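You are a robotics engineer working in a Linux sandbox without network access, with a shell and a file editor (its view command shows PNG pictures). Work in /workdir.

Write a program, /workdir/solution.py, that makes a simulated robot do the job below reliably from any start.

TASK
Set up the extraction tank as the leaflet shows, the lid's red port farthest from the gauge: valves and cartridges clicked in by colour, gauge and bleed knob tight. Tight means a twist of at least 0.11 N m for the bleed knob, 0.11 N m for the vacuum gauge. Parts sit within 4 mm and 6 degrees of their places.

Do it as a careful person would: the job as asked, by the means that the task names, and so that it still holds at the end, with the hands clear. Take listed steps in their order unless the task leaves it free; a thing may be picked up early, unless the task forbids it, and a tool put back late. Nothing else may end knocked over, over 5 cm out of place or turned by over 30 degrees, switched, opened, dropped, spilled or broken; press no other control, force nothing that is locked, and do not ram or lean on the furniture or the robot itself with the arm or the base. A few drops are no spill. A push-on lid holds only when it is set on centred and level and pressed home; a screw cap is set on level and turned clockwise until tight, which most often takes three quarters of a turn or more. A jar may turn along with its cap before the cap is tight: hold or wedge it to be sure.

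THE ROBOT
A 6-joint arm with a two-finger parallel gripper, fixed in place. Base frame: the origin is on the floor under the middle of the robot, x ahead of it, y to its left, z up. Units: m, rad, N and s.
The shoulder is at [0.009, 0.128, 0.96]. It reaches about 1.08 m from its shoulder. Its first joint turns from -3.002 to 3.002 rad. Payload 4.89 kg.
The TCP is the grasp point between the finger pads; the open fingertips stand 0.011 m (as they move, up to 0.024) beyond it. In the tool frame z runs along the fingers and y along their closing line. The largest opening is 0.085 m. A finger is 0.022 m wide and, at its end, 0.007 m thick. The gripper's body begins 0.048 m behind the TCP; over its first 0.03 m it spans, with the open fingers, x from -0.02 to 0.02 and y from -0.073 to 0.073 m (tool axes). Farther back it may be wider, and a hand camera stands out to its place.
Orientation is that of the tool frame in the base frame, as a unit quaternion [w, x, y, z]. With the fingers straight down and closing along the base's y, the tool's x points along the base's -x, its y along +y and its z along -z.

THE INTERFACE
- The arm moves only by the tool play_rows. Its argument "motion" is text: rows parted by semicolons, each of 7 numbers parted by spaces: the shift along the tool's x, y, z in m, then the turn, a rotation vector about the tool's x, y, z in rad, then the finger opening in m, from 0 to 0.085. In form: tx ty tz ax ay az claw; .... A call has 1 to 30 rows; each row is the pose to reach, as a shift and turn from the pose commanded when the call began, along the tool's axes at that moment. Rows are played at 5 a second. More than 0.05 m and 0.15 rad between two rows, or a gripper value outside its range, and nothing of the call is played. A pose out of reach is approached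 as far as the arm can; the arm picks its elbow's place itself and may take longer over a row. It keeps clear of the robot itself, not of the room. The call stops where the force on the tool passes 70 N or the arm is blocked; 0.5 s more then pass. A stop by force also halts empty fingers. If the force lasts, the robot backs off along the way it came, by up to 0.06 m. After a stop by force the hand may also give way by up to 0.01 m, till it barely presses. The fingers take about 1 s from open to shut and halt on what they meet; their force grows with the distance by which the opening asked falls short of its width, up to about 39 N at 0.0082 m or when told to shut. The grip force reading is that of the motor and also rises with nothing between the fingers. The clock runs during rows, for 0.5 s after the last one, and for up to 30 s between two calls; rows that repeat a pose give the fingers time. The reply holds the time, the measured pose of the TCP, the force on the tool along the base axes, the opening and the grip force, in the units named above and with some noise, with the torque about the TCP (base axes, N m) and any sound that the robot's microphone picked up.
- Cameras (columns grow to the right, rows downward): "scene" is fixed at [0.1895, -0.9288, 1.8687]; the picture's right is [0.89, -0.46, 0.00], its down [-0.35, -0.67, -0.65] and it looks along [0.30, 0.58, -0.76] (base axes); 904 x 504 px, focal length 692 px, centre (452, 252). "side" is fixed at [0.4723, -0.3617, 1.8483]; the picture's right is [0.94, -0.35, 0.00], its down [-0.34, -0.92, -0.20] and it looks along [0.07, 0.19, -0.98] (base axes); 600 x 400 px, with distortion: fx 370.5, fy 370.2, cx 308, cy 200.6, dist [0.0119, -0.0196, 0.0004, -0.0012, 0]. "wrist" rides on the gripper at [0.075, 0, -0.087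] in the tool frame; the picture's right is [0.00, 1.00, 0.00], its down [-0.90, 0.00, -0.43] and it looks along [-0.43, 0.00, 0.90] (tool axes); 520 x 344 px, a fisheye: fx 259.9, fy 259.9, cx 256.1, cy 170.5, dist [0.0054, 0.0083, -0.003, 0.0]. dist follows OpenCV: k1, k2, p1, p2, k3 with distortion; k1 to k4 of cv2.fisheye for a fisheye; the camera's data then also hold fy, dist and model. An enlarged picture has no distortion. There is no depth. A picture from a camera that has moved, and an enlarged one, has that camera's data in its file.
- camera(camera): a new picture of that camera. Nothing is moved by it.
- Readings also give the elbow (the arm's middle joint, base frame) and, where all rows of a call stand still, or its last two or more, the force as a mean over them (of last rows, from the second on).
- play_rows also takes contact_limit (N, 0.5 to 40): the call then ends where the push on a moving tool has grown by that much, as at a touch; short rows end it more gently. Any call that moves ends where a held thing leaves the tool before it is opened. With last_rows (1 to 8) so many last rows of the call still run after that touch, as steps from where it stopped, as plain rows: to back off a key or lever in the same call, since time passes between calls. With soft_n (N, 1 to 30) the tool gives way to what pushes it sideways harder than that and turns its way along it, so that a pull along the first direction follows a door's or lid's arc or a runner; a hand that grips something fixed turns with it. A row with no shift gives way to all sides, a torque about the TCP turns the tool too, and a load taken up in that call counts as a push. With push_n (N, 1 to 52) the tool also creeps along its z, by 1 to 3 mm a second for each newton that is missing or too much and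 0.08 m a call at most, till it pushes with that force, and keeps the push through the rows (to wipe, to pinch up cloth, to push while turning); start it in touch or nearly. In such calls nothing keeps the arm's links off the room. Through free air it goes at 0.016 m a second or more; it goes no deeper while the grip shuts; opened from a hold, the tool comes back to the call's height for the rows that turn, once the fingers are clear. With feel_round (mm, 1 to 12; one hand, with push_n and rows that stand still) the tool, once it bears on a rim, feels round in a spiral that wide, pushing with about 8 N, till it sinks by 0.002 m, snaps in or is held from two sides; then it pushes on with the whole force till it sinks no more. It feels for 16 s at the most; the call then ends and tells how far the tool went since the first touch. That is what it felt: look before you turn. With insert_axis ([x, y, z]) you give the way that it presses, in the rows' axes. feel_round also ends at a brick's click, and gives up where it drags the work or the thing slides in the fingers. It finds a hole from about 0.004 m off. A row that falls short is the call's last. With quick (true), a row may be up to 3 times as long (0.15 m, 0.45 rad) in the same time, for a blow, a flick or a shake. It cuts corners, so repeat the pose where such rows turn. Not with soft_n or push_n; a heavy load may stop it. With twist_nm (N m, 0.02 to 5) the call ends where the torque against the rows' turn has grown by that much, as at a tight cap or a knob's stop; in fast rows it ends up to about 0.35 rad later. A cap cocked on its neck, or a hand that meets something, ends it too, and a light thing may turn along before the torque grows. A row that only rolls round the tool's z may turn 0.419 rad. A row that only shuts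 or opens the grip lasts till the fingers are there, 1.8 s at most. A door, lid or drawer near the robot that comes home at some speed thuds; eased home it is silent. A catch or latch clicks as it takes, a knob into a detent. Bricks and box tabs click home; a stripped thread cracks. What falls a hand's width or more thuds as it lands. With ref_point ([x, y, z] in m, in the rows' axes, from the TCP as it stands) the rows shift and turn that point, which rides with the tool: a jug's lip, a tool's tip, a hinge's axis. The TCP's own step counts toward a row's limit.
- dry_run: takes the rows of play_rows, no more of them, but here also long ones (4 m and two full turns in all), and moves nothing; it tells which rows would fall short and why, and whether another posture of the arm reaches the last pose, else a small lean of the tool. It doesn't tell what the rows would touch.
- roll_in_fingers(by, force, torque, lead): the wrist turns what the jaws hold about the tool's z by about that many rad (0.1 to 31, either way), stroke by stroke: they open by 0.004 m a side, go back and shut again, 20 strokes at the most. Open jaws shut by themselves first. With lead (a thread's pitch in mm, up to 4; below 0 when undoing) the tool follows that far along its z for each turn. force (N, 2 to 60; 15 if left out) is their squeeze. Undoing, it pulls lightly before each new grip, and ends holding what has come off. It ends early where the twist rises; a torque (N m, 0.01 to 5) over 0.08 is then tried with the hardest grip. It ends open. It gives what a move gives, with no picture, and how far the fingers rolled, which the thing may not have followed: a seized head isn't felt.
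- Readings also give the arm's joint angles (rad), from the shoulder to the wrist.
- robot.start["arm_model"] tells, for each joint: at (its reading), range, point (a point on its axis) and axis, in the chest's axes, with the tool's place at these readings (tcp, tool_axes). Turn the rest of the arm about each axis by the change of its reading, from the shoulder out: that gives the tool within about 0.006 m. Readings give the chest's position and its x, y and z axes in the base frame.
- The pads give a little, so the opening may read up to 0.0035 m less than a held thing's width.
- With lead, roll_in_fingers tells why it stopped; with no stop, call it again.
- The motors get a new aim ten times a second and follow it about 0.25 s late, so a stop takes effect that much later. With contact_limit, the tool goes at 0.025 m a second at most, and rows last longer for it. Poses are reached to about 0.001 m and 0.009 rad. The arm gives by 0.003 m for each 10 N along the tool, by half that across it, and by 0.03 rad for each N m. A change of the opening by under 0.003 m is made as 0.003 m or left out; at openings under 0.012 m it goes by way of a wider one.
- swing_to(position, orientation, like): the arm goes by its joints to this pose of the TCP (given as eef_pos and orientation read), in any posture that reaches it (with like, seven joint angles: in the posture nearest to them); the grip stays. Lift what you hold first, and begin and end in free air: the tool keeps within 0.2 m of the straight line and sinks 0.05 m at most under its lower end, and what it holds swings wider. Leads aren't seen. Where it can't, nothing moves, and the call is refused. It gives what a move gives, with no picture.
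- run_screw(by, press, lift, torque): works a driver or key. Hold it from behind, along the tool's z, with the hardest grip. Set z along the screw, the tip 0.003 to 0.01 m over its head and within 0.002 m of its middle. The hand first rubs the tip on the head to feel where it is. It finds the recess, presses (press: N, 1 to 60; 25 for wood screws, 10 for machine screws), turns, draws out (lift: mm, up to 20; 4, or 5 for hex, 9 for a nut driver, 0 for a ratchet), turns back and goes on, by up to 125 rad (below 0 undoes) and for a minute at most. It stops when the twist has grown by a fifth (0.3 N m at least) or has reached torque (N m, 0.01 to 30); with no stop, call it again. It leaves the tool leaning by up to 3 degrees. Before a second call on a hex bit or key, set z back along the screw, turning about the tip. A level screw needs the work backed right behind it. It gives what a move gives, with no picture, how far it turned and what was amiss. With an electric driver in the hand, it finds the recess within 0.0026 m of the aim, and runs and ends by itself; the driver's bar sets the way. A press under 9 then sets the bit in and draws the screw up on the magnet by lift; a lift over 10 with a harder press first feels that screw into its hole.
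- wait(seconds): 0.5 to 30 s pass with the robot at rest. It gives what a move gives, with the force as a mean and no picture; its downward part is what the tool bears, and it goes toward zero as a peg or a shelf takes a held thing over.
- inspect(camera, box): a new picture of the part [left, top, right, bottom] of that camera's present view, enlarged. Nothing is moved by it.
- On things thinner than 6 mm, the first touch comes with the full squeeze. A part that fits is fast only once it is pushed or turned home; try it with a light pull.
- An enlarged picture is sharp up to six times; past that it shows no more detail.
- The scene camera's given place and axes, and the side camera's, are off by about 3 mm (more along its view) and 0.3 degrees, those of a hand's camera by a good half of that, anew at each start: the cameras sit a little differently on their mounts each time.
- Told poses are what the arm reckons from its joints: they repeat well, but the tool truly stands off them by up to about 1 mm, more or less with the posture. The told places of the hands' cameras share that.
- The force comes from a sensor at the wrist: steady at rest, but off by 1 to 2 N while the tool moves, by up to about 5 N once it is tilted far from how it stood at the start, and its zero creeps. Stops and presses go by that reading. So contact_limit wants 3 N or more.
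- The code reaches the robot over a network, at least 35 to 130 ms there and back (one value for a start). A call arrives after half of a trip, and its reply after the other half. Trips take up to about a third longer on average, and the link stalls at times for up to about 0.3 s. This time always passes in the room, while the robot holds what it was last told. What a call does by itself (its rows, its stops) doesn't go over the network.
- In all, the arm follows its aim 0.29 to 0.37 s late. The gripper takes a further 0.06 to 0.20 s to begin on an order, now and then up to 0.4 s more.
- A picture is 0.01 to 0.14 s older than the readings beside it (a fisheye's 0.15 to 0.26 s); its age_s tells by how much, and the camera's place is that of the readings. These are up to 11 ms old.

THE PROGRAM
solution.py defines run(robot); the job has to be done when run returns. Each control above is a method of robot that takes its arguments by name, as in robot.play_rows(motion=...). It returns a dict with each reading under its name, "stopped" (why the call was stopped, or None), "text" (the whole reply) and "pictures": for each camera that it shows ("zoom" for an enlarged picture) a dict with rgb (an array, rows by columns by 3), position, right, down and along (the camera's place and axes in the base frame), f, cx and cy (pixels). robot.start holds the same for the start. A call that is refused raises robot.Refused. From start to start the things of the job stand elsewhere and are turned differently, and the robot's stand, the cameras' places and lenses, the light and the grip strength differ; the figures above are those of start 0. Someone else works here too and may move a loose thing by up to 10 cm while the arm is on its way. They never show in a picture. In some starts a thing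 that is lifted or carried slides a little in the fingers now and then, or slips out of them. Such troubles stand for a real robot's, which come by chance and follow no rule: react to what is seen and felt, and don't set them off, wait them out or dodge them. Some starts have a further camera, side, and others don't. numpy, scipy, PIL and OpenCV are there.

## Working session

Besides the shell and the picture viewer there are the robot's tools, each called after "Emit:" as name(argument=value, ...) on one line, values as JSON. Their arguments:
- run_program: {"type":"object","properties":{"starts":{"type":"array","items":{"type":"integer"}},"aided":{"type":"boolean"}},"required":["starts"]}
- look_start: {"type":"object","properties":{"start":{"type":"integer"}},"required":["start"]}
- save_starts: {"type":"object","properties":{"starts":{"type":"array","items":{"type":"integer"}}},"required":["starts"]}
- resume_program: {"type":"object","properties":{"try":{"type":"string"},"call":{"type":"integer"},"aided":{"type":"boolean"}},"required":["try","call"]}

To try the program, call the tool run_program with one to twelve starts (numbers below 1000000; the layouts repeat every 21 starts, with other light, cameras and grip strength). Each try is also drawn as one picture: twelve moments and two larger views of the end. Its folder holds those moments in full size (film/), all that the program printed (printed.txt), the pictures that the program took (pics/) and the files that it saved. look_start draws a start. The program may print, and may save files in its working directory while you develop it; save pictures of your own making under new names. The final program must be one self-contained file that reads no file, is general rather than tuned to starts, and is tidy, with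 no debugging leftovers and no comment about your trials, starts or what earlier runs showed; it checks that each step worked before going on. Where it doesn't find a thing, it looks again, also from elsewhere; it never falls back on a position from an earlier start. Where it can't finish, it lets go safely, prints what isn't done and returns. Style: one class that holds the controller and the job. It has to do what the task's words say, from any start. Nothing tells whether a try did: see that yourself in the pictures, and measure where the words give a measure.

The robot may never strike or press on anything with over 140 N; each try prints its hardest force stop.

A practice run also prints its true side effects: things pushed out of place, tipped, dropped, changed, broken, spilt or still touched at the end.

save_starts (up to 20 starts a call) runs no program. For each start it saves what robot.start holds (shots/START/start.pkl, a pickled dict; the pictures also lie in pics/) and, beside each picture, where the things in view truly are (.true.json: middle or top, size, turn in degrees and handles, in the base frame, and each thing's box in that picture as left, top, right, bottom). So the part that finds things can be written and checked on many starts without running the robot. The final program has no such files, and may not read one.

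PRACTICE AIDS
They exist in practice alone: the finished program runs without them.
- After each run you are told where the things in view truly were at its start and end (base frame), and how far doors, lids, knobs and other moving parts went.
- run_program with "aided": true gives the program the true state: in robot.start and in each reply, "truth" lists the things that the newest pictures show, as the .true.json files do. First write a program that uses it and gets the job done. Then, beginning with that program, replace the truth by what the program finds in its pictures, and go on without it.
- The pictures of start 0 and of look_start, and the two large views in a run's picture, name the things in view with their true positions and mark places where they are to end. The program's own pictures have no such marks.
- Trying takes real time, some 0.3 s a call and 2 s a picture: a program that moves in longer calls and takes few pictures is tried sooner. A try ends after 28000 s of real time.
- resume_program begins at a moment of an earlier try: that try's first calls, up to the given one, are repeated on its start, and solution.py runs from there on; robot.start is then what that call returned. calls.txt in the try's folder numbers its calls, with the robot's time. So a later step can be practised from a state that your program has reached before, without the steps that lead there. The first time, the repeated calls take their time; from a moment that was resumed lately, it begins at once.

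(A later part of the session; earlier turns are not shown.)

```bash
cd /workdir && cat src/c_control.py src/d_job.py
```

```text
# ---------------------------------------------------------------- the controller and the job

class TankSetup:
    """Moves the arm, keeps track of the things on the bench and does the job."""

    WIDE = 0.085
    BENCH_GUESS = 0.75
    TRIES = 8
    GIVE = np.array([0.15, 0.15, 0.3]) * MM

    def __init__(self, robot):
        self.robot = robot
        self.opening = self.WIDE
        self.has_clicked = False
        self.read(robot.start)
        self.aim = self.tool
        self.learn_arm()
        self.mat = None
        self.held = None
        self.surveys = 0
        self.correction = frame()
        shapes = {'tank': TANK, 'lid': LID, 'vial holder': HOLDER, 'vacuum gauge': GAUGE}
        shapes.update({f'{colour} cartridge': cartridge_shape(colour) for colour in LID_PORTS})
        shapes.update(dict.fromkeys(VIAL_HOLES, VIAL))
        shapes['bleed knob'] = KNOB
        shapes.update({f'{colour} valve': valve_shape(colour) for colour in LID_PORTS})
        self.things = {name: Record(name=name, model=model, pose=None, placed=False, done=False, troubles=0)
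                       for name, model in shapes.items()}
        self.tank, self.lid, self.holder = (self.things[name] for name in ('tank', 'lid', 'vial holder'))

    # ------------------------------------------------------------ the arm

    def learn_arm(self):
        """Takes the arm's measures and the hand camera's place from the start's data."""
        arm = self.robot.start['arm_model']
        points, axes = np.array(arm['point']), np.array(arm['axis'])
        side = axes[1]

        def span(a, b):
            return np.linalg.norm(np.cross(points[b] - points[a], side))

        centre = points[5] + axes[5] * ((points[6] - points[5]) @ axes[5])
        self.shoulder = points[0] + self.robot.start['chest position']
        self.stretch = span(1, 3) + span(3, 4) - 0.008
        self.wrist_side = (centre - points[0]) @ side
        self.wrist_length = np.linalg.norm(centre - points[5])
        self.hand_length = np.linalg.norm(arm['tcp'] - centre)
        self.roll_limit = arm['range'][6][1] - 0.1
        self.lens = self.robot.start['pictures']['wrist']
        axes = np.array([self.lens['right'], self.lens['down'], self.lens['along']]).T
        self.mount = inverse(self.tool) @ frame(self.lens['position'], axes)

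    def posture(self, tool):
        """The arm's posture at a tool pose: how far it is from full stretch, the roll and bend
        of its wrist, and where the wrist's joints are."""
        centre = tool[:3, 3] - self.hand_length * tool[:3, 2]
        offset = centre - self.shoulder
        swing = np.arctan2(offset[1], offset[0]) - np.arcsin(min(self.wrist_side / np.hypot(*offset[:2]), 1))
        side = np.array([-np.sin(swing), np.cos(swing), 0])
        inward = unit(np.cross(side, tool[:3, 2]))
        joint = centre + self.wrist_length * inward
        roll = np.arctan2(tool[:3, 0] @ np.cross(tool[:3, 2], inward), tool[:3, 0] @ inward)
        reach = joint - self.wrist_side * side - self.shoulder
        return Record(slack=self.stretch - np.linalg.norm(reach), roll=roll, bend=abs(side @ tool[:3, 2]),
                      outward=np.cross(side, Z), joints=np.array([centre, joint, joint - self.wrist_side * side]))

    def reachable(self, tool, roll_room=0.0):
        posture = self.posture(tool)
        return posture.slack > 0 and abs(posture.roll) < self.roll_limit - roll_room and posture.bend < 0.9

    def drawn_in(self, tool):
        """The pose, moved towards the robot as far as it takes to reach it."""
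        while (posture := self.posture(tool)).slack < 0:
            tool = frame(-0.003 * posture.outward) @ tool
        return tool

    def read(self, reply):
        w, x, y, z = reply['orientation']
        self.tool = frame(reply['eef_pos'], Rotation.from_quat([x, y, z, w]).as_matrix())
        self.width = reply['width']
        self.force = np.array(reply.get('mean force', reply['ft_force']))
        self.has_clicked |= any(sound in reply['text'].partition('heard')[2] for sound in ('snap', 'click'))
        self.reply = reply
        return reply

    def pause(self):
        """Lets the arm come to rest; gives the force on the tool."""
        self.read(self.robot.wait(seconds=0.5))
        return self.force

    def play(self, poses, openings=None, **options):
        """Plays tool poses as rows, counted from the pose last aimed at.

        Tells whether all were played; a stop that none of the options asks for is a trouble.
        """
        rows = list(zip(poses, openings or itertools.repeat(self.opening)))
        for first in range(0, len(rows), 30):
            steps = [(inverse(self.aim) @ pose, opening) for pose, opening in rows[first:first + 30]]
            motion = '; '.join(' '.join(f'{value:.6f}' for value in (*step[:3, 3], *rotation_vector(step), opening))
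                               for step, opening in steps)
            stopped = self.read(self.robot.play_rows(motion=motion, **options))['stopped']
            self.aim, self.opening = rows[first:first + 30][-1]
            if stopped or 'push_n' in options:
                self.aim = self.tool
            if stopped and not options:
                raise Trouble(f'the arm {stopped}')
            if stopped:
                return False
        return True

    def line(self, start, end, step=0.04):
        """Poses from start to end on a straight line, with the wrist rolling the way that it can."""
        tip = np.cross(start[:3, 2], end[:3, 2])
        tip = unit(tip) * np.arctan2(np.linalg.norm(tip), start[:3, 2] @ end[:3, 2])
        rolls = self.posture(start).roll, self.posture(end).roll
        poses = []
        for share in np.linspace(0, 1, 61)[1:]:
            pose = frame(start[:3, 3] + share * (end[:3, 3] - start[:3, 3]), frame(turn=share * tip)[:3, :3] @ start[:3, :3])
            poses.append(pose @ frame(turn=(rolls[0] + share * (rolls[1] - rolls[0]) - self.posture(pose).roll) * Z))
        if min(self.posture(pose).slack for pose in poses) < -0.004:
            poses = [self.drawn_in(pose) for pose in poses]
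        steps = [inverse(a) @ b for a, b in zip([start] + poses, poses)]
        effort = np.cumsum([max(np.linalg.norm(s[:3, 3]) / step, np.linalg.norm(rotation_vector(s)) / 0.125) + 1e-9
                            for s in steps])
        rows = []
        for mark in np.linspace(0, effort[-1], int(effort[-1]) + 2)[1:]:
            i = min(np.searchsorted(effort, mark), len(poses) - 1)
            before = effort[i - 1] if i else 0.0
            back = (effort[i] - mark) / (effort[i] - before)
            rows.append(poses[i] @ frame(-back * steps[i][:3, :3].T @ steps[i][:3, 3], -back * rotation_vector(steps[i])))
        return rows

    def glide(self, target, step=0.04, **options):
        """Moves straight to a pose from where the tool is; tells whether nothing stopped the move."""
        self.aim = self.tool
        return self.play(self.line(self.tool, target, step), **options)

    def home_in(self, target, within=0.3 * MM):
        """Removes what a move has left of the distance to a pose."""
        for _ in range(4):
            error = inverse(self.tool) @ target
            if np.linalg.norm(error[:3, 3]) < within and np.linalg.norm(rotation_vector(error)) < 0.005:
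                return
            self.glide(target)

    def travel(self, target):
        """Goes to a pose by rising over everything on the bench, crossing and coming down."""
        ceiling = self.ceiling()
        start = self.aim = self.tool
        up, over = (self.drawn_in(raised(pose, max(ceiling - self.lowest(pose), 0))) for pose in (start, target))
        crossing = self.line(up, over)
        crossing = [raised(pose, np.clip(ceiling - self.lowest(pose), 0, 0.02)) for pose in crossing]
        poses = self.line(start, up) + crossing + self.line(over, target, 0.012)
        return self.play(poses + [target])

    def lowest(self, tool):
        """The height of the lowest point of the hand and what it holds."""
        points = [(x, y, 0.025) for x in (-0.011, 0.011) for y in (-0.05, 0.05)] + [(0.095, 0, -0.08)]
        if self.held:
            points = np.vstack([points, apply(self.held.in_hand, self.held.thing.model.corners)])
        return min(apply(tool, points)[:, 2].min(), self.posture(tool).joints[:, 2].min() - 0.06)

    @staticmethod
    def top(thing):
        return apply(thing.pose, thing.model.corners)[:, 2].max()

    def ceiling(self):
        """A height at which the hand passes over everything on the bench."""
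        tops = [self.top(thing) for thing in self.things.values()
                if thing.pose is not None and not (self.held and thing is self.held.thing)]
        return max(tops + [self.mat[2, 3] + 0.08]) + 0.025

    def set_opening(self, opening):
        self.opening = opening
        self.play([self.aim] * 2)

    # ------------------------------------------------------------ looking

    def picture(self, point, radius):
        """An enlarged picture of the hand camera of what lies within radius of a point."""
        local = apply(inverse(self.tool @ self.mount), point)
        distance = np.linalg.norm(local)
        angle = np.arctan2(np.linalg.norm(local[:2]), local[2])
        middle = np.array([self.lens['cx'], self.lens['cy']]) + self.lens['f'] * angle * unit(local[:2])
        half = max(self.lens['f'] * np.arctan(radius / distance), 38)
        size = np.array(self.lens['rgb'].shape[1::-1])
        middle = np.clip(middle, min(half, 100), size - min(half, 100))
        box = np.r_[np.maximum(middle - half, 0), np.minimum(middle + half, size)]
        self.pause()
        picture = self.robot.inspect(camera='wrist', box=[int(value) for value in box])['pictures']['zoom']
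        view = make_view(picture, distance)
        view.camera = view.told @ self.correction
        view.tool = self.tool
        for corners in finger_boxes(self.width):
            fill_hull(view.clear, project(view, apply(self.tool, list(itertools.product(*corners.T)))), 0)
        view.inner = cv2.erode(view.clear, np.ones((9, 9), np.uint8), borderValue=0)
        view.unclaimed = view.clear.copy()
        return view

    def viewpoint(self, point, distance, sideways=0.0, tilt=0.0, spin=0.0):
        """A reachable tool pose whose camera sees a point from above, clear of the fingers.

        The camera looks outwards by tilt (more if the arm is too short), stands off to one
        side by the angle sideways, and is turned about the vertical by spin.
        """
        offset = point - self.shoulder
        outward = np.arctan2(offset[1], offset[0]) - np.arcsin(min(self.wrist_side / np.hypot(*offset[:2]), 1))
        for more in np.arange(0, 1.2, 0.05):
            turn = (frame(turn=outward * Z) @ frame(turn=-(tilt + more) * Y) @ frame(turn=spin * Z)
                    @ frame(turn=(np.pi + 0.24) * Y))
            sight = turn[:3, :3] @ unit(np.array([-0.245, np.tan(sideways), 1]))
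            tool = frame(point - distance * sight) @ turn @ frame(-self.mount[:3, 3])
            if self.reachable(tool):
                return tool
        return self.drawn_in(tool)

    def view_from(self, point, radius, distance, **angles):
        tool = self.viewpoint(point, distance, **angles)
        self.travel(self.drawn_in(raised(tool, max(self.ceiling() - self.lowest(tool), 0))))
        return self.picture(point, radius)

    def find_mat(self):
        """Finds the work mat roughly in the scene camera's picture, to know where to look."""
        view = make_view(self.robot.camera(camera='scene')['pictures']['scene'], 1.2)
        view.unclaimed = view.clear
        teal = cv2.blur(view.maps[SURFACES.index('mat')] + 1, (5, 5)) / 2
        cell = 0.01
        grid = np.stack(np.meshgrid(np.arange(0.2, 1.4, cell), np.arange(-1, 1, cell), [self.BENCH_GUESS],
                                    indexing='ij'), -1)[:, :, 0]
        results = []
        for yaw in np.radians(np.arange(-180, 180, 3)):
            points = apply(frame(turn=yaw * Z), grid)
            cover = cv2.blur(sample(teal, project(view, points)), np.int32(2 * MAT.anchor.half[::-1] / cell),
                             borderType=cv2.BORDER_CONSTANT)
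            results.append((cover.max(), frame(points.reshape(-1, 3)[cover.argmax()], yaw * Z)))
        cover, pose = max(results, key=lambda pair: pair[0])
        if cover < 0.25:
            return None
        return fit_colours(MAT, pose @ frame(np.r_[-MAT.anchor.at, 0]), [view], [0.016, 0.016, 0, 0, 0, 0.04], 4)

    def overview(self, shift=0.0):
        """Overlapping pictures of the mat and the bench round it."""
        columns = np.linspace(-0.44, 0.4, 6) + shift
        if apply(inverse(self.mat), self.tool[:3, 3])[1] > 0:
            columns = columns[::-1]
        places = [(-0.15 + shift / 2, y, 0) for y in columns] + [(shift / 2, y, 0) for y in columns[::-1]]
        return [self.view_from(apply(self.mat, place), 0.2, 0.36, tilt=0.3) for place in places]

    # ------------------------------------------------------------ keeping track of things

    def loose(self):
        return [thing for thing in self.things.values()
                if not thing.placed and not (self.held and thing is self.held.thing)]

    def others(self, *excluded):
        """The shapes and poses of the known things but these."""
        return [(thing.model, thing.pose) for thing in self.things.values()
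                if thing.pose is not None and not any(thing is other for other in excluded)]

    def claim(self, views, obstacles):
        for view in views:
            view.unclaimed = view.clear.copy()
            for model, pose in obstacles + [(LEAFLET, self.mat @ LEAFLET_PLACE)]:
                claim_pixels(view, model, pose)

    def find_tank(self):
        """Finds the tank, the mat and the hand camera's true place; gives the views of the bench."""
        for attempt in range(3):
            self.mat = self.find_mat()
            if self.mat is None:
                self.glide(frame(0.1 * Z, (-0.4, 0.8, 0)[attempt] * Z) @ self.tool)
                continue
            views = self.overview(0.04 * attempt)
            pose, quality = max((settle(TANK, guess, best_views(TANK, guess, views))
                                 for guess in (self.mat, search(TANK, views, (self.mat, (-0.15, -0.25), (0.1, 0)))[0])
                                 if guess is not None and len(best_views(TANK, guess, views)) > 1),
                                key=lambda pair: pair[1], default=(None, 0))
            if quality > TANK.least:
                break
        else:
            raise Trouble('the tank was not found')
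        self.tank.pose, self.tank.placed = pose, True
        ports = apply(pose, np.mean(list(TANK_PORTS.values()), 0) * MM)
        close = [self.view_from(ports, 0.055, distance, tilt=tilt, spin=spin) for distance, tilt, spin in
                 ((0.2, 0.2, -1.5), (0.36, 0.1, -1.5), (0.2, 0.1, 0), (0.24, 0.95, 0), (0.2, 0.2, 1.5), (0.36, 0.1, 1.5))]
        self.correction = fit_camera([self.tank], close, self.correction, (5, 4, 3, 2, 1.5, 1, 0.7, 0.5))
        self.correction = fit_camera([self.tank], close + views, self.correction, (1.5, 1, 0.7, 0.5, 0.4))
        self.mat = max((fit_edges(MAT, guess, views, [0.004, 0.004, 0.004, 1e-4, 1e-4, 0.02], (4, 3, 2, 1.5, 1))
                        for guess in (self.tank.pose, self.mat)), key=lambda pose: edge_match(MAT, pose, views))
        return views

    def survey(self, views=None):
        """Finds all things that are not yet in their places."""
        self.surveys += 1
        views = views or self.overview(0.05 * np.sin(2.4 * self.surveys))
        loose = self.loose()
        self.claim(views, self.others(*loose))
        for thing in loose:
            thing.pose = None
        regions = [(self.mat, (-0.3, -0.58), (0.16, 0.52))]
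        if self.surveys > 1:
            levels = (0.035, 0.088) if self.lid.placed else (0.035,)
            regions += [(raised(self.tank.pose, level), (-0.06, -0.16), (0.06, 0.12)) for level in levels]
        identify(loose, views, regions, self.others())
        self.note('survey ' + ', '.join(thing.name for thing in loose if thing.pose is None))

    def examine(self, thing):
        """Measures a thing and its neighbours from close by; tells whether it is where it was."""
        model = thing.model
        point = apply(thing.pose, model.middle)
        radius, distance = model.size + (0.02 if model.flat else 0.045), 0.28 if model.flat else 0.24
        angles = [(-0.45, 0.1), (0, 0.6), (0.45, 0.1)]
        if model.kind == 'vial' and not is_standing(thing.pose):
            outward = self.posture(frame(point, np.pi * Y)).outward
            axis = thing.pose[:3, 2] * np.sign(thing.pose[:3, 2] @ outward)
            angles.append((0.7 * axis @ np.cross(Z, outward), 0.9 * axis @ outward))
        views = [self.view_from(point, radius, distance, sideways=sideways, tilt=tilt) for sideways, tilt in angles]
        for other in self.loose():
            if other is not thing and other.pose is not None and len(best_views(other.model, other.pose, views)) > 2:
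                self.claim(views, self.others(other))
                pose, quality = settle(other.model, other.pose, views)
                if quality > other.model.least + 0.1 and np.linalg.norm(pose[:3, 3] - other.pose[:3, 3]) < 0.008:
                    other.pose = pose
        self.claim(views, self.others(thing))
        pose, quality = settle(model, thing.pose, views)
        if not model.flat:
            ground = raised(self.mat, max(apply(pose, model.corners)[:, 2].min() - self.mat[2, 3] - 0.015, 0))
            near = apply(inverse(ground), point)[:2]
            pose, quality = max((pose, quality - oddness(model, pose, ground) + 0.03),
                                search(model, views, (ground, near - 0.035, near + 0.035), self.others(thing)),
                                key=lambda pair: pair[1])
        self.note('examine', thing, pose, quality, views)
        if quality < model.least:
            return False
        thing.pose = mouth_up(pose, views) if model.kind == 'vial' else pose
        return True

    def locate(self, thing):
        """Makes sure of where a thing is, searching the whole bench if need be."""
        for attempt in range(4):
            if attempt or thing.pose is None:
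                self.survey()
            if thing.pose is not None and self.examine(thing):
                return
        raise Trouble(f'the {thing.name} was not found')

    # ------------------------------------------------------------ planning grips

    def stance(self, ground, bare, tool, width, gaps):
        """How good it is for the hand to come down to a pose, and the best of the gaps to leave
        between each finger and a thing of that width; None if it can't be there.

        ground is the relief of the bench with the thing, and bare that without it.
        """
        tilt = np.arccos(np.clip(-tool[2, 2], -1, 1))
        if tilt > 1.15 or headroom(bare, apply(tool, gap_points(round(width, 4))), 1).min() < 0.5 * MM:
            return None
        if not (self.reachable(tool, 0.1) and self.reachable(raised(tool, 0.06), 0.1)):
            return None
        posture = self.posture(tool)
        if headroom(ground, posture.joints, 55).min() < 0.065:
            return None
        options = []
        for gap in gaps:
            opening = min(width + 2 * gap, self.WIDE)
            fingers, body = (apply(tool, points) for points in hand_points(round(opening, 4)))
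            if roomy := sum(headroom(ground, body, margin).min() > 0.002 for margin in (5, 8)):
                clear = sum(headroom(ground, fingers, margin).min() > 0.8 * MM for margin in FINGER_MARGINS)
                options += [((0, 2, 3, 3.5)[clear - 1] + 2 * (roomy - 2), opening)] if clear else []
        if not options:
            return None
        room, opening = max(options)
        return Record(tool=tool, opening=opening,
                      merit=room - 1.6 * tilt ** 2 - 0.12 * abs(posture.roll) - 2 * ramp(posture.bend, 0.6, 0.9))

    def plan(self, thing, goals, grips, rise=lambda grip: 0.0):
        """The best way to take a thing and bring it to one of the goal poses, or None.

        rise tells for a grip how far above the goal the thing is let go; None rules the grip out.
        """
        model = thing.model
        bare, taking = relief(self.mat, self.others(thing)), relief(self.mat, self.others())
        giving = relief(self.mat, self.others(thing) + [(model, goals[0])]) if len(goals) < 3 else bare
        spins = np.linspace(0, 2 * np.pi, 24, endpoint=False)
        best = None
        for grip in sorted(grips, key=lambda grip: -grip.firmness):
            if rise(grip) is None:
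                continue
            bonus = grip.firmness - 150 * rise(grip)
            if best and bonus + 7 < best.merit:
                continue

            def first(poses, ground, gaps):
                stances = [self.stance(ground, bare, pose @ grip.tool, grip.width, gaps) for pose in poses]
                return max(filter(None, stances), key=lambda stance: stance.merit, default=None)

            ends = [raised(goal, rise(grip)) for goal in goals]
            if model.flat:
                pairs = [([thing.pose @ frame(turn=spin * Z)], [end @ frame(turn=spin * Z) for end in ends]) for spin in spins]
            else:
                pairs = [(spun(thing.pose, 24), [pose for end in ends for pose in spun(end, 24 if is_standing(end) else 2)])]
            for starts, finishes in pairs:
                take = first(starts, taking, (0.0025, 0.004, 0.006, 0.009))
                give = take and first(finishes, giving, (0.003, 0.005))
                if give and (not best or bonus + take.merit + give.merit > best.merit):
                    in_hand = inverse(take.tool) @ (thing.pose if model.flat else take.tool @ inverse(grip.tool))
                    best = Record(thing=thing, grip=grip, take=take, give=give, in_hand=in_hand,
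                                  goal=raised(give.tool @ in_hand, -rise(grip)), rise=rise(grip),
                                  merit=bonus + take.merit + give.merit)
        return best
```

```bash
cd /workdir && cat src/a_head.py src/bb_grips.py
```

```text
"""Sets up the extraction tank in the order of its leaflet.

Bleed knob, gauge, vial holder, vials, lid, valves, cartridges. Things are found by matching
their shapes to pictures of the hand camera, grips are planned against these shapes, and each
step is checked by force, sound or sight before the next one begins.

A pose is a 4 x 4 matrix in the base frame. Shapes are written in millimetres; all else is in
metres, radians and newtons.
"""
import contextlib
import functools
import itertools
from types import SimpleNamespace as Record

import cv2
import numpy as np
from scipy.spatial.transform import Rotation

MM = 1e-3
X, Y, Z = np.eye(3)
SURFACES = ('red', 'yellow', 'green', 'blue', 'brass', 'brown', 'black', 'white', 'hole', 'mat', 'grey')
ORDER = ('knob', 'gauge', 'holder', 'vial', 'lid', 'valve', 'cartridge')
LID_PORTS = {'red': 72, 'yellow': 32, 'green': -32, 'blue': -72}
TANK_PORTS = {'bleed knob': (-26, -130, 50), 'vacuum gauge': (18, -130, 50)}
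VIAL_HOLES = {'vial 1': 72, 'vial 2': 32, 'vial 3': -32, 'vial 4': -72}
THREAD_LEAD = 1.5 * MM / (2 * np.pi)
TIGHT = 0.11


class Trouble(Exception):
    """A step of the job did not work."""


# ---------------------------------------------------------------- geometry

def frame(position=(0, 0, 0), turn=(0, 0, 0)):
    """The pose with this position and this rotation vector or matrix."""
    pose = np.eye(4)
    pose[:3, :3] = turn if np.ndim(turn) == 2 else cv2.Rodrigues(np.array(turn, float))[0]
    pose[:3, 3] = position
    return pose


def inverse(pose):
    return frame(-pose[:3, :3].T @ pose[:3, 3], pose[:3, :3].T)


def apply(pose, points):
    return np.asarray(points) @ pose[:3, :3].T + pose[:3, 3]


def rotation_vector(pose):
    return Rotation.from_matrix(pose[:3, :3]).as_rotvec()


def unit(vector):
    return vector / (np.linalg.norm(vector, axis=-1, keepdims=True) + 1e-12)


def raised(pose, height):
    return frame(height * Z) @ pose


def nudged(pose, step, pivot):
    """The pose after a shift step[:3] and a turn step[3:] about pivot, all in its own axes."""
    return pose @ frame(pivot + step[:3], step[3:]) @ frame(-pivot)


def lean(pose):
    """The angle between the pose's z and the vertical."""
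    return np.arccos(np.clip(pose[2, 2], -1, 1))


def heading(pose):
    return np.arctan2(pose[1, 0], pose[0, 0])


def level_grid(low, high, cell):
    """Points at height zero that fill the rectangle between two corners."""
    ticks = [np.arange(first, last, cell) for first, last in zip(low, high)]
    return np.stack(np.meshgrid(*ticks, [0.0], indexing='ij'), -1)[:, :, 0]


# ---------------------------------------------------------------- shapes

def prism(colour, z, half, at=(0, 0), edges='all'):
    """An upright cylinder (half is its radius) or box (half is its half size in x and y).

    edges tells which of its edges show: 'all', only the 'top', all but the top ('foot') or 'none'.
    """
    is_round = np.ndim(half) == 0
    half = np.broadcast_to(half, 2) * MM
    at = np.array(at) * MM
    if is_round:
        angles = np.linspace(0, 2 * np.pi, 20, endpoint=False)
        outline = np.c_[np.cos(angles), np.sin(angles)] * half
    else:
        outline = np.array([(1, 1), (-1, 1), (-1, -1), (1, -1)]) * half
    corners = np.array([(*point, level * MM) for level in z for point in outline + at])
    return Record(colour=colour, low=z[0] * MM, high=z[1] * MM, half=half, at=at,
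                  radius=half[0] if is_round else 0.0, corners=corners, edges=edges)


def shape(kind, prisms, anchor=0, grip=None, flat=False, least=0.4):
    """A thing's shape.

    anchor is the prism by which it is spotted, grip the radius and the span along z of what to
    hold it by, and least the match from which on it counts as seen.
    """
    corners = np.vstack([part.corners for part in prisms])
    middle = (corners.min(0) + corners.max(0)) / 2
    return Record(kind=kind, prisms=prisms, anchor=prisms[anchor], grip=grip and np.array(grip) * MM,
                  flat=flat, least=least, corners=corners, middle=middle,
                  size=np.linalg.norm(corners - middle, axis=1).max())


def valve_shape(colour):
    return shape('valve', [prism('white', (0, 20), 2.5), prism(colour, (20, 36), 8.35),
                           prism(None, (36, 36), 4.2, edges='top')], 1, (8.35, 20, 36))


def cartridge_shape(colour):
    return shape('cartridge', [prism('white', (0, 9), 2.1), prism('white', (9, 43), 7.85),
                               prism(colour, (43, 67), 7.85), prism('white', (67, 72.5), 7.85, edges='none'),
                               prism('white', (72.5, 74), 10)], 2, (7.85, 9, 72))


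KNOB = shape('knob', [prism('brass', (0, 10), 5), prism('brass', (10, 14), 7),
                      prism('brass', (14, 26), 10.8)], 2, (10.8, 14, 26), least=0.3)
GAUGE = shape('gauge', [prism('brass', (0, 10), 5), prism('brass', (10, 24), 7),
                        prism('black', (24, 41.5), 21, edges='foot'), prism('white', (42, 42), 19.2, edges='top')],
              2, (21, 24, 42))
VIAL_MOUTH = shape('mouth', [prism('brown', (56, 56), 8.7, edges='top')])
VIAL = shape('vial', [prism(None, (0, 1.5), 9, edges='none'), prism('brown', (1.5, 56), 10), VIAL_MOUTH.anchor],
             1, (10, 0, 56), least=0.25)
HOLDER = shape('holder', [prism('white', (-22, -20), (33, 88), edges='top'),
                          prism('white', (-22, 0), (20, 92), edges='top'),
                          *[prism('hole', (0.01, 0.01), 10.55, (0, y), edges='top') for y in VIAL_HOLES.values()],
                          prism('white', (0, 28), 4.5, edges='none'),
                          prism('white', (28, 44), 8, edges='none')], 3, (8, 28, 44), flat=True)
LID = shape('lid', [prism(None, (-18, -10), (35, 95), edges='none'),
                    prism('white', (-10, 0), (44, 104), edges='top'),
                    *[prism(colour, (0.01, 0.01), 12.35, (0, y), edges='top') for colour, y in LID_PORTS.items()],
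                    *[prism(None, (0.02, 0.02), 4, (0, y), edges='top') for y in LID_PORTS.values()],
                    prism('black', (0, 22), 7.8, edges='none')], 2, (7.8, 0, 22), flat=True)
TANK = shape('tank', [prism('white', (0, 38), (42, 22), (0, -124), edges='top'),
                      *[prism('brass', (38, z), 10, (x, y)) for x, y, z in TANK_PORTS.values()],
                      *[prism(None, (z, z), 6.3, (x, y), edges='top') for x, y, z in TANK_PORTS.values()],
                      prism(None, (14, 24), (5, 13), (0, -159), edges='none'),
                      *[prism('glass', (0, 80), (3, 102), (x, 0), edges='none') for x in (-39, 39)],
                      *[prism('glass', (0, 80), (42, 3), (0, y), edges='none') for y in (-99, 99)]], 1, flat=True)
RIM = shape('rim', [prism('glass', (80, 80), (42, 102), edges='top'),
                    prism('glass', (37, 37), (42, 22), (0, -124), edges='top')], flat=True)
MAT = shape('mat', [prism('mat', (-8, 0), (164.5, 379), (-64.5, -19), edges='none'),
                    prism('grey', (0, 23), (10, 88), (-115, 250), edges='top'),
                    prism('grey', (0, 12), (10, 88), (-125, -288), edges='top'),
                    prism('grey', (0, 13), (12.5, 52.5), (-45, -300), edges='top'),
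                    prism('grey', (0, 14), (17.7, 95.7), (-195, -288), edges='top'),
                    *[prism('grey', (0, 10), (33, 6), (-22, y), edges='none') for y in (195, 295)]], flat=True)
LEAFLET = shape('leaflet', [prism('white', (0, 300), (2, 250))])
LEAFLET_PLACE = frame((0.13, -0.01, -0.008), 0.55 * Y)


def outline_distance(part, points):
    """The signed distance of points from a prism's outline, seen along z."""
    excess = np.abs(points[..., :2] - part.at) - part.half + part.radius
    outside = np.hypot(np.maximum(excess[..., 0], 0), np.maximum(excess[..., 1], 0))
    return outside + np.minimum(np.maximum(excess[..., 0], excess[..., 1]), 0) - part.radius


def prism_distance(part, points):
    """The signed distance of points from a prism."""
    across = outline_distance(part, points)
    along = np.maximum(part.low - points[..., 2], points[..., 2] - part.high)
    return np.hypot(np.maximum(across, 0), np.maximum(along, 0)) + np.minimum(np.maximum(across, along), 0)


def hidden(prisms, points, eye):
    """Which of the points the prisms hide from the eye."""
    rays = unit(eye - points)
    rise = np.where(np.abs(rays[:, 2]) < 1e-6, 1e-6, rays[:, 2])
    covered = np.zeros(len(points), bool)
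    for part in prisms:
        if part.colour == 'glass' or part.high == part.low:
            continue
        ends = (np.array([[part.low - 1e-5], [part.high + 1e-5]]) - points[:, 2]) / rise
        first, last = np.maximum(ends.min(0), 0.5 * MM), np.minimum(ends.max(0), 1.0)
        nearest = np.sum((part.at - points[:, :2]) * rays[:, :2], 1) / (np.sum(rays[:, :2] ** 2, 1) + 1e-9)
        probes = points + rays * np.array([first, last, np.clip(nearest, first, last)])[..., None]
        covered |= (first <= last) & (outline_distance(part, probes).min(0) < -0.1 * MM)
    return covered


def visible_edges(model, eye, spacing):
    """Points on the edges that a shape shows to the eye, with the edges' directions there."""
    lines = []

    def add_line(start, end):
        steps = np.linspace(0.08, 0.92, max(2, int(np.linalg.norm(end - start) / spacing)))[:, None]
        lines.append(np.hstack([start + steps * (end - start), np.tile(unit(end - start), (len(steps), 1))]))

    for part in model.prisms:
        if part.edges == 'none':
            continue
        if not part.radius:
            for start, end in zip(part.corners[4:], np.roll(part.corners[4:], 1, 0)):
                add_line(start, end)
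            continue
        angles = np.linspace(0, 2 * np.pi, max(12, int(6.3 * part.radius / spacing)), endpoint=False)
        ring = np.c_[np.cos(angles), np.sin(angles), 0 * angles]
        for level in {'all': (part.low, part.high), 'top': (part.high,), 'foot': (part.low,)}[part.edges]:
            if part.high > part.low or eye[2] > level:
                lines.append(np.hstack([ring * part.radius + (*part.at, level), np.cross(Z, ring)]))
        offset = np.r_[eye[:2] - part.at, 0]
        ratio = part.radius / (np.linalg.norm(offset) + 1e-9)
        if part.edges != 'top' and ratio < 0.7:
            for side in (-1, 1):
                out = part.radius * (ratio * unit(offset) + side * np.sqrt(1 - ratio ** 2) * np.cross(Z, unit(offset)))
                add_line(out + (*part.at, part.low), out + (*part.at, part.high))
    edges = np.vstack(lines)
    return edges[~hidden(model.prisms, edges[:, :3], eye)]


# ---------------------------------------------------------------- the hand

def fingertip(opening):
    """How far the fingertips stand beyond the TCP."""
    return np.sqrt(0.0571 ** 2 - (opening / 2 - 0.005) ** 2) - 0.0329


def finger_boxes(opening):
    """Opposite corners, in the tool frame, of boxes round the pads and links of both fingers."""
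    half, tip = opening / 2, fingertip(opening)
    boxes = [((-0.011, half, tip - 0.038), (0.011, half + 0.007, tip)),
             ((-0.008, half + 0.007, tip - 0.038), (0.008, half + 0.013, tip - 0.006)),
             ((-0.015, half + 0.002, tip - 0.06), (0.015, half + 0.031, tip - 0.036)),
             ((-0.02, 0, -0.1), (0.02, max(0.056, half + 0.031), tip - 0.058))]
    return [np.array(box) * (1, side, 1) for box in boxes for side in (1, -1)]


def box_points(box, spacing):
    """Points on the faces of a box."""
    ticks = [np.linspace(a, b, 2 + int(abs(b - a) / spacing)) for a, b in box.T]
    grid = np.array(list(itertools.product(*ticks)))
    return grid[np.isclose(grid[:, None], box).any((1, 2))]


@functools.lru_cache(None)
def gap_points(width):
    """Points in the tool frame round the space between the pads."""
    tip = fingertip(width)
    return box_points(np.array([(-0.011, -width / 2 - 0.003, tip - 0.02), (0.011, width / 2 + 0.003, tip)]), 0.004)


@functools.lru_cache(None)
def hand_points(opening):
    """Points in the tool frame on the ends of the fingers, and on the rest of the hand and its camera."""
    boxes = finger_boxes(opening) + [np.array([(0.04, -0.016, -0.125), (0.1, 0.016, -0.08)]),
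                                     np.array([(-0.06, -0.02, -0.12), (-0.03, 0.02, -0.078)])]
    barrel = [(0.04 * np.cos(angle), 0.04 * np.sin(angle), z)
              for angle in np.arange(0, 6.28, 0.35) for z in np.arange(-0.2, -0.07, 0.012)]
    return (np.vstack([box_points(box, 0.004) for box in boxes[:4]]),
            np.vstack([box_points(box, 0.012) for box in boxes[4:]] + [barrel]))


# ---------------------------------------------------------------- grips

RELIEF_CORNER = np.array([-0.45, -0.8])
FINGER_MARGINS = (1, 2, 3, 5)


def relief(mat, obstacles):
    """Maps, in cells of 1 mm, of how high things stand on the bench, widened by various margins.

    The bench's ends, its back and the leaflet count as walls.
    """
    cells = level_grid(RELIEF_CORNER, -RELIEF_CORNER, MM)
    leaflet = np.where(np.abs(cells[..., 1]) < 0.26, (cells[..., 0] - 0.115) * 1.7, -1)
    heights = np.maximum(np.minimum(leaflet, 0.27), -0.008).astype(np.float32)
    heights[(cells[..., 0] > 0.36) | (np.abs(cells[..., 1] + 0.01) > 0.63) & (cells[..., 0] > -0.35)] = 1
    slices = []
    for model, pose in [(MAT, mat)] + obstacles:
        local = inverse(mat) @ pose
        for part in model.prisms:
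            bottom, top = np.split(apply(local, part.corners), 2)
            count = int((part.high - part.low) * np.sin(lean(local)) / 0.005) + 1
            rings = np.linspace(bottom, top, count + 1)
            slices += [np.vstack(pair) for pair in zip(rings, rings[1:])]
    for points in sorted(slices, key=lambda points: points[:, 2].max()):
        fill_hull(heights, (points[:, :2] - RELIEF_CORNER)[:, ::-1] / MM, points[:, 2].max())
    widened = {margin: cv2.dilate(heights, cv2.getStructuringElement(cv2.MORPH_ELLIPSE, (2 * margin + 1,) * 2))
               for margin in (*FINGER_MARGINS, 8)}
    widened[55] = cv2.dilate(heights, np.ones((111, 111), np.uint8))
    return Record(origin=inverse(mat), heights=widened)


def headroom(ground, points, margin):
    """How high the points are above all that stands within a margin, in mm, of them."""
    local = apply(ground.origin, points)
    heights = ground.heights[margin]
    cells = np.clip(np.rint((local[..., :2] - RELIEF_CORNER) / MM).astype(int), 0, np.array(heights.shape) - 1)
    return local[..., 2] - heights[cells[..., 0], cells[..., 1]]


def is_clear(model, tool, finger_points):
    """Whether fingers that hold a thing by its grip keep off its other parts."""
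    boxes = np.sort(finger_boxes(2 * model.grip[0] + MM), axis=1) + np.array([[-1], [1]]) * (0.002, 0, 0.002)
    corners = apply(inverse(tool), model.corners)[:, None]
    return (not ((corners > boxes[:, 0]) & (corners < boxes[:, 1])).all(2).any()
            and min(prism_distance(part, finger_points).min() for part in model.prisms) > 0)


def across_grips(model):
    """Ways to hold a thing with the fingers closing across its axis.

    Each has the tool's pose in the thing's frame, the angle between tool and axis, and a
    measure of how firmly it holds.
    """
    radius, low, high = model.grip
    tip = fingertip(2 * radius)
    axis = np.arange(low + 0.5 * MM, high, MM)[:, None] * Z
    fingers = np.vstack(hand_points(2 * radius + MM))
    widest = 45 if model.flat else 150
    angles = [sign * angle for angle in (15, 30, 37.5, 45, 52.5, 60, 75, 90, 120, 135, 150) for sign in (1, -1)]
    grips = []
    for angle in np.radians([0] + [angle for angle in angles if abs(angle) <= widest]):
        corner = np.array([-0.011 * np.sign(np.tan(angle + 1e-6)), 0, tip])
        depths = [11] if angle == 0 else [8, 11] if abs(angle) < 0.3 else [5, 6, 7, 8.5, 11]
        is_obtuse = abs(angle) > 2
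        stations = np.arange(low, high + 0.012, (high - low) / 8) - 0.012 * is_obtuse
        for depth, station in itertools.product(np.array(depths) * MM, stations):
            tool = frame((np.sign(angle + 1e-6) * depth, 0, station + MM), (np.pi - angle) * Y) @ frame(-corner)
            local = apply(inverse(tool), axis)
            held = axis[(np.abs(local[:, 0]) < 0.011) & (np.abs(local[:, 2] - tip + 0.0185) < 0.0185), 2]
            points = apply(tool, fingers)
            if len(held) >= (4 if is_obtuse else 7) and is_clear(model, tool, points):
                firmness = 3 * min(len(held), 14) / 14 + 2 * min(depth / 0.007, 1)
                grips.append(Record(tool=tool, angle=angle, width=2 * radius, firmness=firmness,
                                    foot=points[:, 2].min(), middle=held.mean()))
    return grips


def rough_grips(model):
    """Ways to pinch a lying thing from any side, good enough to carry it out of a tight spot."""
    surface = np.vstack([np.linspace(*np.split(part.corners, 2), 12).reshape(-1, 3) for part in model.prisms])
    middle = anchor_point(model) if model.kind == 'valve' else model.middle
    grips = []
    for roll, offset in itertools.product(np.radians(np.arange(0, 360, 15)), np.arange(-9, 10, 3) * MM):
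        upright = frame(middle, -np.pi / 2 * Y) @ frame(turn=roll * Z) @ frame(offset * X)
        local = apply(inverse(upright), surface)
        across = local[np.abs(local[:, 0]) < 0.012, 1]
        if (width := np.ptp(across)) > 0.079:
            continue
        for depth, tilt in ((0.005, 0), (0.003, 0), (0.0035, 0.28), (0.0035, -0.28)):
            tool = upright @ frame((0, across.min() + width / 2, depth), tilt * Y) @ frame(-fingertip(width) * Z)
            firmness = np.cos(4 * roll) + 500 * (depth - abs(offset * tilt)) - 200 * abs(offset)
            grips.append(Record(tool=tool, angle=None, width=width, firmness=firmness))
    return grips


def spun(pose, count):
    """A round thing's pose turned about its axis in equal steps, the first with its y level."""
    level = np.arctan2(-pose[2, 1], -pose[2, 0]) if not is_standing(pose) else 0.0
    return [pose @ frame(turn=(level + angle) * Z) for angle in np.linspace(0, 2 * np.pi, count, endpoint=False)]


def centred(in_hand, grip):
    """A thing's pose in the tool frame once the closing fingers have squared it up."""
    if grip.angle is None:
        return in_hand
    axis, pivot = in_hand[:3, 2], apply(in_hand, grip.middle * Z)
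    return frame(pivot * (1, 0, 1), np.cross(axis, unit(axis * (1, 0, 1)))) @ frame(-pivot) @ in_hand
```

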